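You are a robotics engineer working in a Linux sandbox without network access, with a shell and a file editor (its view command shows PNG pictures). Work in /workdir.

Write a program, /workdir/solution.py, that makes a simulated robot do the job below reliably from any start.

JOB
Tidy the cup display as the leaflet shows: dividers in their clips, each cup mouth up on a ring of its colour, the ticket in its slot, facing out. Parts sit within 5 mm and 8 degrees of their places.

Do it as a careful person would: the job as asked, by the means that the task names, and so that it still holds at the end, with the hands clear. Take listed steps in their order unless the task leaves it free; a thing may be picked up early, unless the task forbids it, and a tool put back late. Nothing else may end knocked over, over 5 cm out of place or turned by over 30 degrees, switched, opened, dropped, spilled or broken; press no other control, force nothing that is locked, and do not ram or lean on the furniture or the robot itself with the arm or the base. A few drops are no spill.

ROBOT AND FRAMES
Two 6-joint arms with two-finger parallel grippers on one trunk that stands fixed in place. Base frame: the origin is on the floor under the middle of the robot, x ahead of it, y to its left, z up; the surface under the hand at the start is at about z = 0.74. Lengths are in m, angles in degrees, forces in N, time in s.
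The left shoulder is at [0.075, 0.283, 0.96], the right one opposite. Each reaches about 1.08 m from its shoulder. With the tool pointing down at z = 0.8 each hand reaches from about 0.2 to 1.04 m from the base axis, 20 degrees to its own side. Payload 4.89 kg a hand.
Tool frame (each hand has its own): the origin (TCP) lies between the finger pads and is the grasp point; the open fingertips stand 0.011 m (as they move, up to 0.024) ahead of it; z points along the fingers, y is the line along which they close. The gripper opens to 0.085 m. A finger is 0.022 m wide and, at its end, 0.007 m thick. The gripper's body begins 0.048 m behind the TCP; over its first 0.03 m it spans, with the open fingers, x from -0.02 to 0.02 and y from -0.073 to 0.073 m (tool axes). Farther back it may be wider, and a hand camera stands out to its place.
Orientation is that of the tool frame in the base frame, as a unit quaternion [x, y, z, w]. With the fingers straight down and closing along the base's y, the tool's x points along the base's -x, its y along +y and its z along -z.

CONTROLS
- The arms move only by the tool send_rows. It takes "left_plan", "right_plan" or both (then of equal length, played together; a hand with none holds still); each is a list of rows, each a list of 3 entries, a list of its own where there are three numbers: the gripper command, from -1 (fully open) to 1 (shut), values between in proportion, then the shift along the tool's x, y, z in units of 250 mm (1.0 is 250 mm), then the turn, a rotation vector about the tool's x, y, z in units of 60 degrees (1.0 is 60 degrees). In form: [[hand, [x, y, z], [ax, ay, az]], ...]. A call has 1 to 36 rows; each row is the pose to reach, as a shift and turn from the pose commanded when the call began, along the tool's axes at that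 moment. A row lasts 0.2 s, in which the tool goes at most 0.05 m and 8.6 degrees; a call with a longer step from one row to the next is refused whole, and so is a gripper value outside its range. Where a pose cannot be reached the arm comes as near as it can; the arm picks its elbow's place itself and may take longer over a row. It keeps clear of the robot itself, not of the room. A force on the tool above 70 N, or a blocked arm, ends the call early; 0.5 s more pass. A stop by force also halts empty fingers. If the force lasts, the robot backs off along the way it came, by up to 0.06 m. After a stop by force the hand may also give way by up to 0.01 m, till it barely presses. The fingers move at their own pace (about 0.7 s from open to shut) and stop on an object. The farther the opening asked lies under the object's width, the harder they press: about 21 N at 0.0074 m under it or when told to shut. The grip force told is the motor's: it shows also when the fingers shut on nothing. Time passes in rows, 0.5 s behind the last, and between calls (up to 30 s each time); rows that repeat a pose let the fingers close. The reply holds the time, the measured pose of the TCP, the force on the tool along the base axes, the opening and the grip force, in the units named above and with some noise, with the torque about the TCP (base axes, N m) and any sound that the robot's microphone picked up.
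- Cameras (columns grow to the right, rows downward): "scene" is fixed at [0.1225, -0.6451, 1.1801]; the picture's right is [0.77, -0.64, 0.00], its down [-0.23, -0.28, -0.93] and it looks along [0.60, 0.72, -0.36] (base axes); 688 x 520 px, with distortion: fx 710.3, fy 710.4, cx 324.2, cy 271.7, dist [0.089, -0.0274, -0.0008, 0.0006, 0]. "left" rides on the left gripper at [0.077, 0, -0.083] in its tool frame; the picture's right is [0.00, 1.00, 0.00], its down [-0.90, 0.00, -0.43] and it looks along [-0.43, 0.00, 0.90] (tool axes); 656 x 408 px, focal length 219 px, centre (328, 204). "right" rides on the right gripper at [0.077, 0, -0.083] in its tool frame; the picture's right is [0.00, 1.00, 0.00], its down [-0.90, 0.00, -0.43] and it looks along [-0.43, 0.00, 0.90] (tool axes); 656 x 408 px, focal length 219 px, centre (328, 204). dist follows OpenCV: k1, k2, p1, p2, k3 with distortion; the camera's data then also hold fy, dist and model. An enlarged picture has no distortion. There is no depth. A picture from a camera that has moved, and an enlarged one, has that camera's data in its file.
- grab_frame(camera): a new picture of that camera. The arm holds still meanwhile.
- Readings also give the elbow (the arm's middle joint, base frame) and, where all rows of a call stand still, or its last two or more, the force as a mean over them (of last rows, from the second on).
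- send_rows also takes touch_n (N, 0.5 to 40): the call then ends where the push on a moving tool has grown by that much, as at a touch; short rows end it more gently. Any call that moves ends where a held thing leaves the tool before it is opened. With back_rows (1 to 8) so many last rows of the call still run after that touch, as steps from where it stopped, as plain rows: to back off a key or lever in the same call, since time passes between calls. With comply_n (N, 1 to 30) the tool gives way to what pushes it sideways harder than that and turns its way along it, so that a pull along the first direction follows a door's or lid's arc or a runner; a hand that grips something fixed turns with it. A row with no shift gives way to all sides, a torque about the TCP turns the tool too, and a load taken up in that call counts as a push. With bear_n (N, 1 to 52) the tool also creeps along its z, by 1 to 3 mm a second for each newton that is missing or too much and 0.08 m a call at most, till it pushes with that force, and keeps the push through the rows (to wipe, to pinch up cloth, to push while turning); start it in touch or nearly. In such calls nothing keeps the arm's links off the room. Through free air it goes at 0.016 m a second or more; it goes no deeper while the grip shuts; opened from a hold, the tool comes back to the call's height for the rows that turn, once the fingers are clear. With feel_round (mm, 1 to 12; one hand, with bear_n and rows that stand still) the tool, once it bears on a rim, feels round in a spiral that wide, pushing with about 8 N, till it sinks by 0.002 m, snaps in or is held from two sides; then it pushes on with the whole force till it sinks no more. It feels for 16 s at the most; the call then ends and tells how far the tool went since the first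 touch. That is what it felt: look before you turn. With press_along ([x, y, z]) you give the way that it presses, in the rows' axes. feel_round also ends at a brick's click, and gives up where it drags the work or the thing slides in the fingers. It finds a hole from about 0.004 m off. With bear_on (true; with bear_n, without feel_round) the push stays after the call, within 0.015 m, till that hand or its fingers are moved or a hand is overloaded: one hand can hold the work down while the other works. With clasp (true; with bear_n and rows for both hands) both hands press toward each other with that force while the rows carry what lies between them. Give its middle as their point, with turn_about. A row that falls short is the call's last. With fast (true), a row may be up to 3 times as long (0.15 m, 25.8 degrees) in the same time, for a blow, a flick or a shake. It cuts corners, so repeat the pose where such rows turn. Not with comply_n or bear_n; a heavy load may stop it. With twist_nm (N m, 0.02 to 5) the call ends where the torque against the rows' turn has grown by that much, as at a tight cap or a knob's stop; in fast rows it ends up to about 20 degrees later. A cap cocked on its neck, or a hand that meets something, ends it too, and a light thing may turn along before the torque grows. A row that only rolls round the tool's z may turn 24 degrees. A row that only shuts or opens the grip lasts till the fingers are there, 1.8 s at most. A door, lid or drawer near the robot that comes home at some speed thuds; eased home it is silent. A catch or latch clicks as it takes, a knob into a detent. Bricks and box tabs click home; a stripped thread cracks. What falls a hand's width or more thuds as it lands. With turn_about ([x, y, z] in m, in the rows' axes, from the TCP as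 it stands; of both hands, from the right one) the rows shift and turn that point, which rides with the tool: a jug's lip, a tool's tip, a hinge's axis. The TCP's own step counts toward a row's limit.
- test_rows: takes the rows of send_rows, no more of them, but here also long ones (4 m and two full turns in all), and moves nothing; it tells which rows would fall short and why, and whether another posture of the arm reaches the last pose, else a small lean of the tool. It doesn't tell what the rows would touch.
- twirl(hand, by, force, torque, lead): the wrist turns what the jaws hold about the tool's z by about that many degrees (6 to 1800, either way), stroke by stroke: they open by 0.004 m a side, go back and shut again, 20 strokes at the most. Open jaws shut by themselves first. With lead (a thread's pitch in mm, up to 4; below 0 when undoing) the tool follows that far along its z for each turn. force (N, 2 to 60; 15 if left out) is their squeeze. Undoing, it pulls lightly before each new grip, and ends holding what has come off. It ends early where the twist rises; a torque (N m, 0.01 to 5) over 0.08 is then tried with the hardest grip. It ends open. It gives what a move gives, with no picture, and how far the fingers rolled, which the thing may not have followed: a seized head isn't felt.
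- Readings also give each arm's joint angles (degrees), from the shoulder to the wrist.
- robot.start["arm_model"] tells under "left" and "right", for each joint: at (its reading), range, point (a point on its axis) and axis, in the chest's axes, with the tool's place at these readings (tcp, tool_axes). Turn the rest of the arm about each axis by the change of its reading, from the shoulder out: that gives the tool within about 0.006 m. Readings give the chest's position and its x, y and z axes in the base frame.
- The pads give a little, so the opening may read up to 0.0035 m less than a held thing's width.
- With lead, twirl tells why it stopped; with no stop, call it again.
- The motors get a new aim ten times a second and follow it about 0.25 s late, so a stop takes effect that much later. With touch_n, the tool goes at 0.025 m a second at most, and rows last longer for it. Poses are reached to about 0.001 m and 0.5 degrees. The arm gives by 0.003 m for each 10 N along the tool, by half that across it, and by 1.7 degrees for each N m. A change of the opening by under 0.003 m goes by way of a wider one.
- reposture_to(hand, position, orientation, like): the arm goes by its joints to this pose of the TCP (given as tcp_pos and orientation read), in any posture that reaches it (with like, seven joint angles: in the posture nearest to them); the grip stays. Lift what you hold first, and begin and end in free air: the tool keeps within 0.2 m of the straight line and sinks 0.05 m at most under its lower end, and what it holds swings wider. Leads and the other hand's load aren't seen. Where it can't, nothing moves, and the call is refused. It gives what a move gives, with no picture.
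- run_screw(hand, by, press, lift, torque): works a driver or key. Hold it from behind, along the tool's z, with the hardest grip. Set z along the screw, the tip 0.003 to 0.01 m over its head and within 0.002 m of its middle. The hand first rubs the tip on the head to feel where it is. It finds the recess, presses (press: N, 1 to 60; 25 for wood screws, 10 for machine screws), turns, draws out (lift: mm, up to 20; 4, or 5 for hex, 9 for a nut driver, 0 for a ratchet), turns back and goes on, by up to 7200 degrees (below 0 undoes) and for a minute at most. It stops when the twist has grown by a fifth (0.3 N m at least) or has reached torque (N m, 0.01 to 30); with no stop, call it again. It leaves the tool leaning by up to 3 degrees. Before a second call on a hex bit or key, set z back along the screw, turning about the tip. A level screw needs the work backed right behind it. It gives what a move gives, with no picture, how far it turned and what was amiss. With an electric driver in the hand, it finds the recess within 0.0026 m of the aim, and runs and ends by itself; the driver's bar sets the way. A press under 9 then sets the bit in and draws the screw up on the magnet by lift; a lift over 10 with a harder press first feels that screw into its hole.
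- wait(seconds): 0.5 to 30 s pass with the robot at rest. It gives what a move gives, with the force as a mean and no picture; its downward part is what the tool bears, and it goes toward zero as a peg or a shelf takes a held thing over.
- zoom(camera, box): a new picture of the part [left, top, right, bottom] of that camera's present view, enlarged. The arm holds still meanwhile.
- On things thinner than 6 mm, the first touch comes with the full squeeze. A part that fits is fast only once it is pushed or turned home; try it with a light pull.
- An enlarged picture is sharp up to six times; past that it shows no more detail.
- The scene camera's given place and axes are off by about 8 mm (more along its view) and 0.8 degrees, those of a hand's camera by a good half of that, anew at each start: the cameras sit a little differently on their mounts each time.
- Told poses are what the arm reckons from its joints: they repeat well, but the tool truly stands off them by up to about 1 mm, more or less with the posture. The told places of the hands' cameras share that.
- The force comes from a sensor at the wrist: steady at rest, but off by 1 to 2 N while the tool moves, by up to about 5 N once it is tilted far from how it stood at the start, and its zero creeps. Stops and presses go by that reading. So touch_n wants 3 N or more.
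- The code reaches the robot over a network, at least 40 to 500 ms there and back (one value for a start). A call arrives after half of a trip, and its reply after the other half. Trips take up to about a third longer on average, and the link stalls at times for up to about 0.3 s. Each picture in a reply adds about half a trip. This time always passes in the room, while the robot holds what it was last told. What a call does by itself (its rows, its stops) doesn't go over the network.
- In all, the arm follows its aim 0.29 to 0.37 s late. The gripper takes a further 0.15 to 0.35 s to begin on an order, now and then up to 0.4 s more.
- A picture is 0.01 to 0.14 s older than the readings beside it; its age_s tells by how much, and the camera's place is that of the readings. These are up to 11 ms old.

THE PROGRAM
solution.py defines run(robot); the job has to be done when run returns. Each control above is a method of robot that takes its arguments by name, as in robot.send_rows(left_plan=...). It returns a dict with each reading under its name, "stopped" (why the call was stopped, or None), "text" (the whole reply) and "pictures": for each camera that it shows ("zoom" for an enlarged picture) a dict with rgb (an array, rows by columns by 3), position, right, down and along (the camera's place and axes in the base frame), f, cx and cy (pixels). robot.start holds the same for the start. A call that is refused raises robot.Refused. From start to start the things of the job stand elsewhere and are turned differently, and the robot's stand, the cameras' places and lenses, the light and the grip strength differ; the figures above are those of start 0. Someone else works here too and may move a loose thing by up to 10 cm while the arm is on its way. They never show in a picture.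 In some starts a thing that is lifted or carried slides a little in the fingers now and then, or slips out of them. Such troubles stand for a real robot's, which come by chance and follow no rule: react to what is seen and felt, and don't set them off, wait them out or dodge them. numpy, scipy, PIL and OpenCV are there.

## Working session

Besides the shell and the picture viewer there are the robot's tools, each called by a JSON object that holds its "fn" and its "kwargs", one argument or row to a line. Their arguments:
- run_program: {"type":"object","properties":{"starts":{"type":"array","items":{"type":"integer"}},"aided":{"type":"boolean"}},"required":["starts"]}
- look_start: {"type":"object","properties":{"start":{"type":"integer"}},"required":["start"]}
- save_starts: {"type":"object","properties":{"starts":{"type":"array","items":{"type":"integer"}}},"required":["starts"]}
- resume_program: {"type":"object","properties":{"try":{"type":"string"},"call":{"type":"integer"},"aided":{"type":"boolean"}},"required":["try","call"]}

Start 0 reads:
time: 0.0
left_tcp_pos: [0.5787, 0.3404, 1.086]
left_orientation: [0.0, 1.0, 0.0, 0.0]
left_wrist_force: [0.0, 0.0, 0.0]
left_wrist_torque: [0.0, 0.0, 0.0]
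left_gripper_width: 0.0853
left_gripper_force: 0.1
left_joint angles: [-6.1, 2.6, 0.0, 95.7, 98.3, 90.0, -6.1]
left_elbow: [0.0801, 0.415, 1.3851]
right_tcp_pos: [0.6183, -0.1975, 1.0618]
right_orientation: [0.0, 1.0, 0.0, 0.0]
right_wrist_force: [0.0, 0.0, 0.0]
right_wrist_torque: [0.0, 0.0, 0.0]
right_gripper_width: 0.0853
right_gripper_force: 0.1
right_joint angles: [8.8, 13.6, 0.0, 86.5, 100.2, 90.0, 8.8]
right_elbow: [0.1581, -0.3981, 1.3729]
chest position: [-0.0001, -0.0003, 0.96]
chest axes: [[1.0, 0.0, 0.0], [0.0, 1.0, 0.0], [0.0, 0.0, 1.0]]
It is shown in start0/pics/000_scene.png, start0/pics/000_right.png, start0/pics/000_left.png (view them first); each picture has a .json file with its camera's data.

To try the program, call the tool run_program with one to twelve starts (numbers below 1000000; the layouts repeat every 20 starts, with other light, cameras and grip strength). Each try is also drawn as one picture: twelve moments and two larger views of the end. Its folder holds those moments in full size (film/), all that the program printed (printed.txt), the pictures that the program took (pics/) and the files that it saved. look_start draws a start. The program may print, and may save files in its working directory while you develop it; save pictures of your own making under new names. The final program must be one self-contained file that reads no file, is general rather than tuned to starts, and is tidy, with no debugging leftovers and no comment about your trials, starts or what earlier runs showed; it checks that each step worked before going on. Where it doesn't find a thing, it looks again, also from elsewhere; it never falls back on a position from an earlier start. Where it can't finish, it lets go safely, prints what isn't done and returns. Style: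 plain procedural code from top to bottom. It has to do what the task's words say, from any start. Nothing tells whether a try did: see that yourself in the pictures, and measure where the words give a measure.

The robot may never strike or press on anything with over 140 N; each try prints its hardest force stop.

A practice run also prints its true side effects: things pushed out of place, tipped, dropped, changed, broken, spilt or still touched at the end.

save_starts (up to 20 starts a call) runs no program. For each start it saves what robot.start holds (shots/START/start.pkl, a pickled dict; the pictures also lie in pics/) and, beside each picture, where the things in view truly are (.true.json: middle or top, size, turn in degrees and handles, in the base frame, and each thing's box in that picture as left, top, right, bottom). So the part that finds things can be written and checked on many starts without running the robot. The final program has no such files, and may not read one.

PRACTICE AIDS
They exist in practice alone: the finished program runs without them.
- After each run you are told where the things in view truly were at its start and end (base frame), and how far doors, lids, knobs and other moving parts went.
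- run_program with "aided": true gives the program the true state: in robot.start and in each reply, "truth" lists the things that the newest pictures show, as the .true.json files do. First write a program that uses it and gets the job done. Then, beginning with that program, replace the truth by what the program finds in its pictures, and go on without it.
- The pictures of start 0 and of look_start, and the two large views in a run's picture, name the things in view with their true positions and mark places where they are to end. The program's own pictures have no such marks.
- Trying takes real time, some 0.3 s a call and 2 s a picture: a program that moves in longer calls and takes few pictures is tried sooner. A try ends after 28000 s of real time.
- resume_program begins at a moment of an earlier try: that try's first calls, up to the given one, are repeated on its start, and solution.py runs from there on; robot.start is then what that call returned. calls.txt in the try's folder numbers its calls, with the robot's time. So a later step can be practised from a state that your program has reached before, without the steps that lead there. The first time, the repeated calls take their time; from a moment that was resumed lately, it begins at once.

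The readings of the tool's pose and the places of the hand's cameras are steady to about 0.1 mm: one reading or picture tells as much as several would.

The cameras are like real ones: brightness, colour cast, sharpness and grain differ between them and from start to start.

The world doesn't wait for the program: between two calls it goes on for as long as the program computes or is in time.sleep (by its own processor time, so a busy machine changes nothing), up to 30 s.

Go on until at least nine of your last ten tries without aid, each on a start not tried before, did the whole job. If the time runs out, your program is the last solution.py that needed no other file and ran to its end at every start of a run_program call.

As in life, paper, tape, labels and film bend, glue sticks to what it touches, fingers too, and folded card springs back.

```bash
cd /workdir; ls -laR . | head -50; cat start0/pics/*.json; nproc; free -g; python3 -c "import cv2, scipy, numpy; print(cv2.__version__, scipy.__version__, numpy.__version__)"; pip list 2>/dev/null
```

```text
.:
total 16
drwxr-xr-x  4 agent agent 4096 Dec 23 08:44 .
drwxr-xr-x 22 root  root  4096 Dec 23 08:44 ..
drwxr-xr-x  2 agent agent 4096 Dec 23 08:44 pics
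drwxr-xr-x  3 agent agent 4096 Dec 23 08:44 start0

./pics:
total 8
drwxr-xr-x 2 agent agent 4096 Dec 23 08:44 .
drwxr-xr-x 4 agent agent 4096 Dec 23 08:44 ..

./start0:
total 12
drwxr-xr-x 3 agent agent 4096 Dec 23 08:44 .
drwxr-xr-x 4 agent agent 4096 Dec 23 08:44 ..
drwxr-xr-x 2 agent agent 4096 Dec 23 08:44 pics

./start0/pics:
total 1440
drwxr-xr-x 2 agent agent   4096 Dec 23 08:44 .
drwxr-xr-x 3 agent agent   4096 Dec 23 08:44 ..
-rw-r--r-- 1 agent agent    195 Jan  1  1970 000_left.json
-rw-r--r-- 1 agent agent 424556 Jan  1  1970 000_left.png
-rw-r--r-- 1 agent agent    193 Jan  1  1970 000_right.json
-rw-r--r-- 1 agent agent 424252 Jan  1  1970 000_right.png
-rw-r--r-- 1 agent agent    276 Jan  1  1970 000_scene.json
-rw-r--r-- 1 agent agent 599258 Jan  1  1970 000_scene.png
{"position": [0.5008, 0.3403, 1.1687], "right": [0.0011, 1.0, -0.0004], "down": [0.9023, -0.0009, 0.431], "along": [0.431, -0.0008, -0.9023], "f": 218.7, "cx": 328.0, "cy": 204.0, "age_s": 0.051}{"position": [0.542, -0.1973, 1.145], "right": [0.0008, 1.0, -0.0007], "down": [0.902, -0.0004, 0.4318], "along": [0.4318, -0.001, -0.902], "f": 218.7, "cx": 328.0, "cy": 204.0, "age_s": 0.025}{"position": [0.1225, -0.6451, 1.1801], "right": [0.7688, -0.6395, 0.0], "down": [-0.2308, -0.2774, -0.9326], "along": [0.5964, 0.717, -0.3609], "f": 710.3, "cx": 324.2, "cy": 271.7, "fy": 710.4, "dist": [0.089, -0.0274, -0.0008, 0.0006, 0], "model": "radial", "age_s": 0.096}2
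               total        used        free      shared  buff/cache   available
Mem:               3           0           3           0           0           3
Swap:              0           0           0
4.12.0 1.16.1 2.3.5
```

View /workdir/start0/pics/000_scene.png

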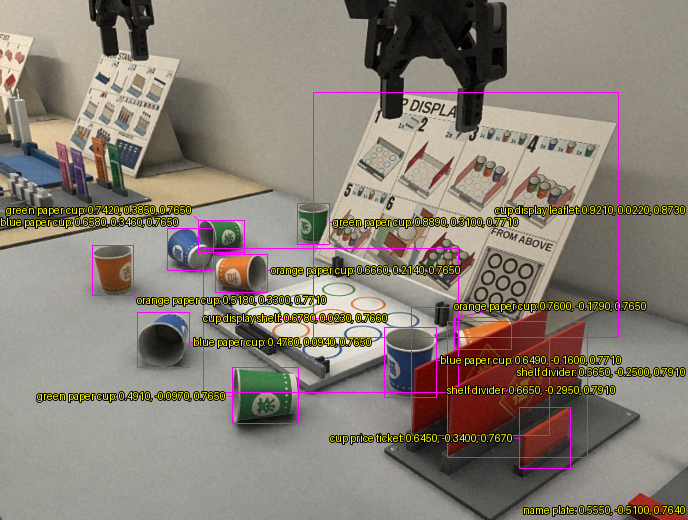

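View /workdir/start0/pics/000_right.png

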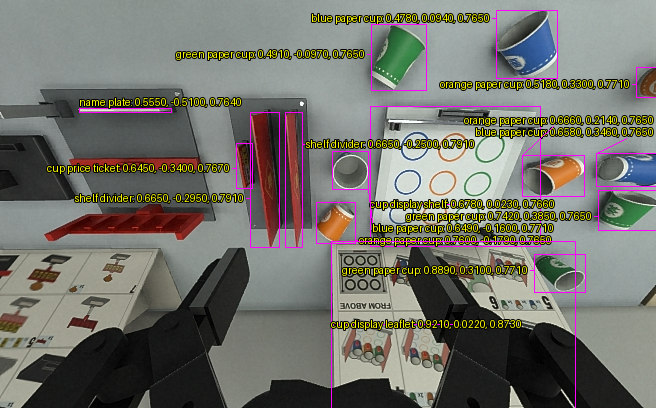

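View /workdir/start0/pics/000_left.png

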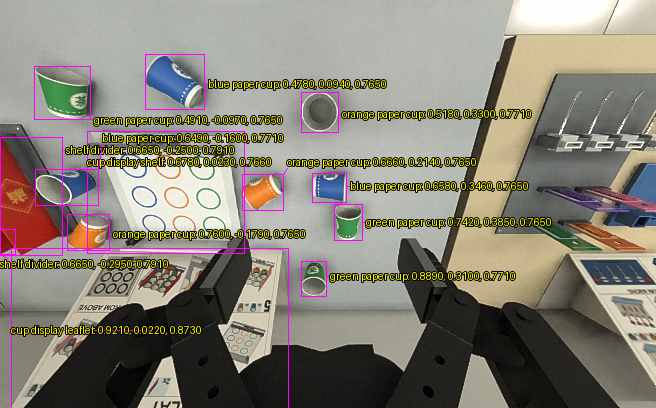

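{"fn": "save_starts", "kwargs": {
  "starts": [0,1,2,3,4,5,6,7,8,9,10,11,12,13,14,15,16,17,18,19]
}}

```text
shots/0: start.pkl, pics/000_scene.true.json, pics/000_right.true.json, pics/000_left.true.json
shots/1: start.pkl, pics/000_scene.true.json, pics/000_right.true.json, pics/000_left.true.json
shots/2: start.pkl, pics/000_scene.true.json, pics/000_right.true.json, pics/000_left.true.json
shots/3: start.pkl, pics/000_scene.true.json, pics/000_right.true.json, pics/000_left.true.json
shots/4: start.pkl, pics/000_scene.true.json, pics/000_right.true.json, pics/000_left.true.json
shots/5: start.pkl, pics/000_scene.true.json, pics/000_right.true.json, pics/000_left.true.json
shots/6: start.pkl, pics/000_scene.true.json, pics/000_right.true.json, pics/000_left.true.json
shots/7: start.pkl, pics/000_scene.true.json, pics/000_right.true.json, pics/000_left.true.json
shots/8: start.pkl, pics/000_scene.true.json, pics/000_right.true.json, pics/000_left.true.json
shots/9: start.pkl, pics/000_scene.true.json, pics/000_right.true.json, pics/000_left.true.json
shots/10: start.pkl, pics/000_scene.true.json, pics/000_right.true.json, pics/000_left.true.json
shots/11: start.pkl, pics/000_scene.true.json, pics/000_right.true.json, pics/000_left.true.json
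shots/12: start.pkl, pics/000_scene.true.json, pics/000_right.true.json, pics/000_left.true.json
shots/13: start.pkl, pics/000_scene.true.json, pics/000_right.true.json, pics/000_left.true.json
shots/14: start.pkl, pics/000_scene.true.json, pics/000_right.true.json, pics/000_left.true.json
shots/15: start.pkl, pics/000_scene.true.json, pics/000_right.true.json, pics/000_left.true.json
shots/16: start.pkl, pics/000_scene.true.json, pics/000_right.true.json, pics/000_left.true.json
shots/17: start.pkl, pics/000_scene.true.json, pics/000_right.true.json, pics/000_left.true.json
shots/18: start.pkl, pics/000_scene.true.json, pics/000_right.true.json, pics/000_left.true.json
shots/19: start.pkl, pics/000_scene.true.json, pics/000_right.true.json, pics/000_left.true.json
```

{"fn": "look_start", "kwargs": {
  "start": 1
}}

```text
time: 0.0
left_tcp_pos: [0.5414, 0.1461, 1.0136]
left_orientation: [0.0, 1.0, -0.001, 0.001]
left_wrist_force: [0.0, 0.0, 0.0]
left_wrist_torque: [0.0, 0.0, 0.0]
left_gripper_width: 0.0851
left_gripper_force: 0.1
left_joint angles: [15.6, 8.9, 0.0, 99.6, 108.6, 89.9, 15.6]
left_elbow: [0.1208, 0.396, 1.38]
right_tcp_pos: [0.5212, -0.3309, 1.048]
right_orientation: [-0.002, 1.0, 0.0, 0.0]
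right_wrist_force: [0.0, 0.0, 0.0]
right_wrist_torque: [0.0, 0.0, 0.0]
right_gripper_width: 0.0851
right_gripper_force: 0.1
right_joint angles: [-5.6, -4.1, 0.0, 108.0, 103.8, 90.0, -5.8]
right_elbow: [0.0299, -0.4099, 1.3841]
chest position: [0.0, -0.0001, 0.9602]
chest axes: [[1.0, 0.0, 0.0], [0.0, 1.0, 0.0], [0.0, 0.0, 1.0]]
pictures: runs/002_start1/pics/000_scene.png, runs/002_start1/pics/000_right.png, runs/002_start1/pics/000_left.png
```

```bash
cd /workdir; ls shots/0 shots/0/pics; cat shots/0/pics/000_scene.true.json; echo; python3 -c "
import pickle
d=pickle.load(open('shots/0/start.pkl','rb'))
for k,v in d.items():
    if k=='pictures':
        for c,p in v.items(): print(c,{a:(b if a!='rgb' else b.shape) for a,b in p.items()})
    else: print(k,':',v)
"
```

```text
shots/0:
pics
start.pkl

shots/0/pics:
000_left.json
000_left.png
000_left.true.json
000_right.json
000_right.png
000_right.true.json
000_scene.json
000_scene.png
000_scene.true.json
{"time_s": 0.0, "things": [{"name": "cup display shelf", "centre": [0.678, 0.023, 0.766], "size": [0.25, 0.242, 0.052], "yaw": -92.0, "tilt": 0, "foot_top_z": [0.74, 0.792], "box": [203, 248, 458, 392]}, {"name": "shelf divider", "centre": [0.665, -0.25, 0.791], "size": [0.21, 0.003, 0.09], "yaw": 0.0, "tilt": 0, "foot_top_z": [0.746, 0.836], "box": [411, 307, 549, 435]}, {"name": "shelf divider", "centre": [0.665, -0.295, 0.791], "size": [0.21, 0.003, 0.09], "yaw": 0.0, "tilt": 0, "foot_top_z": [0.746, 0.836], "box": [447, 321, 587, 457]}, {"name": "cup price ticket", "centre": [0.645, -0.34, 0.767], "size": [0.07, 0.004, 0.042], "yaw": -180.0, "tilt": 0, "foot_top_z": [0.746, 0.788], "box": [519, 407, 570, 468]}, {"name": "blue paper cup", "centre": [0.478, 0.094, 0.765], "size": [0.057, 0.057, 0.063], "yaw": -40.0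, "tilt": 83, "foot_top_z": [0.733, 0.796], "box": [137, 312, 189, 367]}, {"name": "orange paper cup", "centre": [0.518, 0.33, 0.771], "size": [0.057, 0.057, 0.063], "yaw": 116.0, "tilt": 0, "foot_top_z": [0.74, 0.803], "box": [92, 245, 133, 295]}, {"name": "green paper cup", "centre": [0.889, 0.31, 0.771], "size": [0.057, 0.057, 0.063], "yaw": 8.0, "tilt": 0, "foot_top_z": [0.74, 0.803], "box": [297, 203, 329, 244]}, {"name": "blue paper cup", "centre": [0.658, 0.346, 0.765], "size": [0.057, 0.057, 0.063], "yaw": 179.0, "tilt": 83, "foot_top_z": [0.733, 0.796], "box": [167, 228, 213, 270]}, {"name": "orange paper cup", "centre": [0.666, 0.214, 0.765], "size": [0.057, 0.057, 0.063], "yaw": 26.0, "tilt": 83, "foot_top_z": [0.733, 0.796], "box": [215, 254, 267, 292]}, {"name": "green paper cup", "centre": [0.742, 0.385, 0.765], "size": [0.057, 0.057, 0.063], "yaw": -90.0, "tilt": 83, "foot_top_z": [0.733, 0.796], "box": [198, 220, 244, 252]}, {"name": "green paper cup", "centre": [0.491, -0.097, 0.765], "size": [0.057, 0.057, 0.063], "yaw": -118.0, "tilt": 83, "foot_top_z": [0.733, 0.796], "box": [232, 367, 298, 423]}, {"name": "blue paper cup", "centre": [0.649, -0.16, 0.771], "size": [0.057, 0.057, 0.063], "yaw": -16.0, "tilt": 0, "foot_top_z": [0.74, 0.803], "box": [384, 327, 436, 397]}, {"name": "orange paper cup", "centre": [0.76, -0.179, 0.765], "size": [0.057, 0.057, 0.063], "yaw": 54.0, "tilt": 83, "foot_top_z": [0.733, 0.796], "box": [454, 317, 511, 349]}, {"name": "name plate", "centre": [0.555, -0.51, 0.764], "size": [0.12, 0.004, 0.036], "yaw": -90.0, "tilt": 0, "foot_top_z": [0.746, 0.782], "box": [602, 537, 623, 547]}, {"name": "cup display leaflet", "centre": [0.921, 0.022, 0.873], "size": [0.42, 0.193, 0.265], "yaw": -91.0, "tilt": 0, "foot_top_z": [0.74, 1.005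], "box": [313, 92, 618, 337]}]}
stopped : None
text : time: 0.0
left_tcp_pos: [0.5787, 0.3404, 1.086]
left_orientation: [0.0, 1.0, 0.0, 0.0]
left_wrist_force: [0.0, 0.0, 0.0]
left_wrist_torque: [0.0, 0.0, 0.0]
left_gripper_width: 0.0853
left_gripper_force: 0.1
left_joint angles: [-6.1, 2.6, 0.0, 95.7, 98.3, 90.0, -6.1]
left_elbow: [0.0801, 0.415, 1.3851]
right_tcp_pos: [0.6183, -0.1975, 1.0618]
right_orientation: [0.0, 1.0, 0.0, 0.0]
right_wrist_force: [0.0, 0.0, 0.0]
right_wrist_torque: [0.0, 0.0, 0.0]
right_gripper_width: 0.0853
right_gripper_force: 0.1
right_joint angles: [8.8, 13.6, 0.0, 86.5, 100.2, 90.0, 8.8]
right_elbow: [0.1581, -0.3981, 1.3729]
chest position: [-0.0001, -0.0003, 0.96]
chest axes: [[1.0, 0.0, 0.0], [0.0, 1.0, 0.0], [0.0, 0.0, 1.0]]
time : 0.0
left_tcp_pos : [0.5787, 0.3404, 1.086]
left_orientation : [0.0, 1.0, 0.0, 0.0]
left_wrist_force : [0.0, 0.0, 0.0]
left_wrist_torque : [0.0, 0.0, 0.0]
left_gripper_width : 0.0853
left_gripper_force : 0.1
left_joint angles : [-6.1, 2.6, 0.0, 95.7, 98.3, 90.0, -6.1]
left_elbow : [0.0801, 0.415, 1.3851]
right_tcp_pos : [0.6183, -0.1975, 1.0618]
right_orientation : [0.0, 1.0, 0.0, 0.0]
right_wrist_force : [0.0, 0.0, 0.0]
right_wrist_torque : [0.0, 0.0, 0.0]
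right_gripper_width : 0.0853
right_gripper_force : 0.1
right_joint angles : [8.8, 13.6, 0.0, 86.5, 100.2, 90.0, 8.8]
right_elbow : [0.1581, -0.3981, 1.3729]
chest position : [-0.0001, -0.0003, 0.96]
chest axes : [[1.0, 0.0, 0.0], [0.0, 1.0, 0.0], [0.0, 0.0, 1.0]]
scene {'position': array([ 0.1225, -0.6451,  1.1801]), 'right': array([ 0.7688, -0.6395,  0.    ]), 'down': array([-0.2308, -0.2774, -0.9326]), 'along': array([ 0.5964,  0.717 , -0.3609]), 'f': 710.3, 'cx': 324.2, 'cy': 271.7, 'fy': 710.4, 'dist': array([ 0.089 , -0.0274, -0.0008,  0.0006,  0.    ]), 'model': 'radial', 'age_s': 0.096, 'rgb': (520, 688, 3)}
right {'position': array([ 0.542 , -0.1973,  1.145 ]), 'right': array([ 8.e-04,  1.e+00, -7.e-04]), 'down': array([ 9.020e-01, -4.000e-04,  4.318e-01]), 'along': array([ 0.4318, -0.001 , -0.902 ]), 'f': 218.7, 'cx': 328.0, 'cy': 204.0, 'age_s': 0.025, 'rgb': (408, 656, 3)}
left {'position': array([0.5008, 0.3403, 1.1687]), 'right': array([ 1.1e-03,  1.0e+00, -4.0e-04]), 'down': array([ 9.023e-01, -9.000e-04,  4.310e-01]), 'along': array([ 4.310e-01, -8.000e-04, -9.023e-01]), 'f': 218.7, 'cx': 328.0, 'cy': 204.0, 'age_s': 0.051, 'rgb': (408, 656, 3)}
arm_model : {'left': {'at': [-6.05, 2.64, 0.0, 95.67, 98.29, 90.01, -6.08], 'range': [[-170.0, 170.0], [-95.0, 112.0], [0.0, 0.0], [2.0, 164.0], [-66.0, 273.0], [-170.0, 170.0], [-175.0, 175.0]], 'point': [[0.06, 0.42, 0.0], [0.0746, 0.2828, 0.0], [0.0746, 0.2828, 0.0], [0.0802, 0.4151, 0.4245], [0.4659, 0.456, 0.3679], [0.4793, 0.3297, 0.3679], [0.5787, 0.3403, 0.2679]], 'axis': [[0.0, 0.0, -1.0], [-0.1054, 0.9944, 0.0], [0.0, 0.0, 0.0], [-0.1054, 0.9944, 0.0], [0.1054, -0.9944, 0.0], [0.9944, 0.1054, -0.0003], [0.0003, -0.0001, 1.0]], 'slides': [False, False, False, False, False, False, False], 'tcp': [0.5787, 0.3403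, 0.1259], 'tool_axes': [[-1.0, 0.0005, 0.0003], [0.0005, 1.0, 0.0001], [-0.0003, 0.0001, -1.0]]}, 'right': {'at': [8.83, 13.62, 0.0, 86.54, 100.19, 90.01, 8.83], 'range': [[-170.0, 170.0], [-95.0, 112.0], [0.0, 0.0], [2.0, 164.0], [-66.0, 273.0], [-170.0, 170.0], [-175.0, 175.0]], 'point': [[0.06, -0.42, 0.0], [0.0388, -0.2836, 0.0], [0.0388, -0.2836, 0.0], [0.1578, -0.3977, 0.413], [0.5391, -0.3385, 0.3439], [0.5196, -0.213, 0.3439], [0.6184, -0.1976, 0.2439]], 'axis': [[0.0, 0.0, 1.0], [-0.1536, 0.9881, 0.0], [0.0, 0.0, 0.0], [-0.1536, 0.9881, 0.0], [0.1536, -0.9881, 0.0], [-0.9881, -0.1536, -0.0005], [0.0005, 0.0, -1.0]], 'slides': [False, False, False, False, False, False, False], 'tcp': [0.6185, -0.1976, 0.1019], 'tool_axes': [[-1.0, 0.0, -0.0005], [0.0, 1.0, 0.0], [0.0005, 0.0, -1.0]]}}
```

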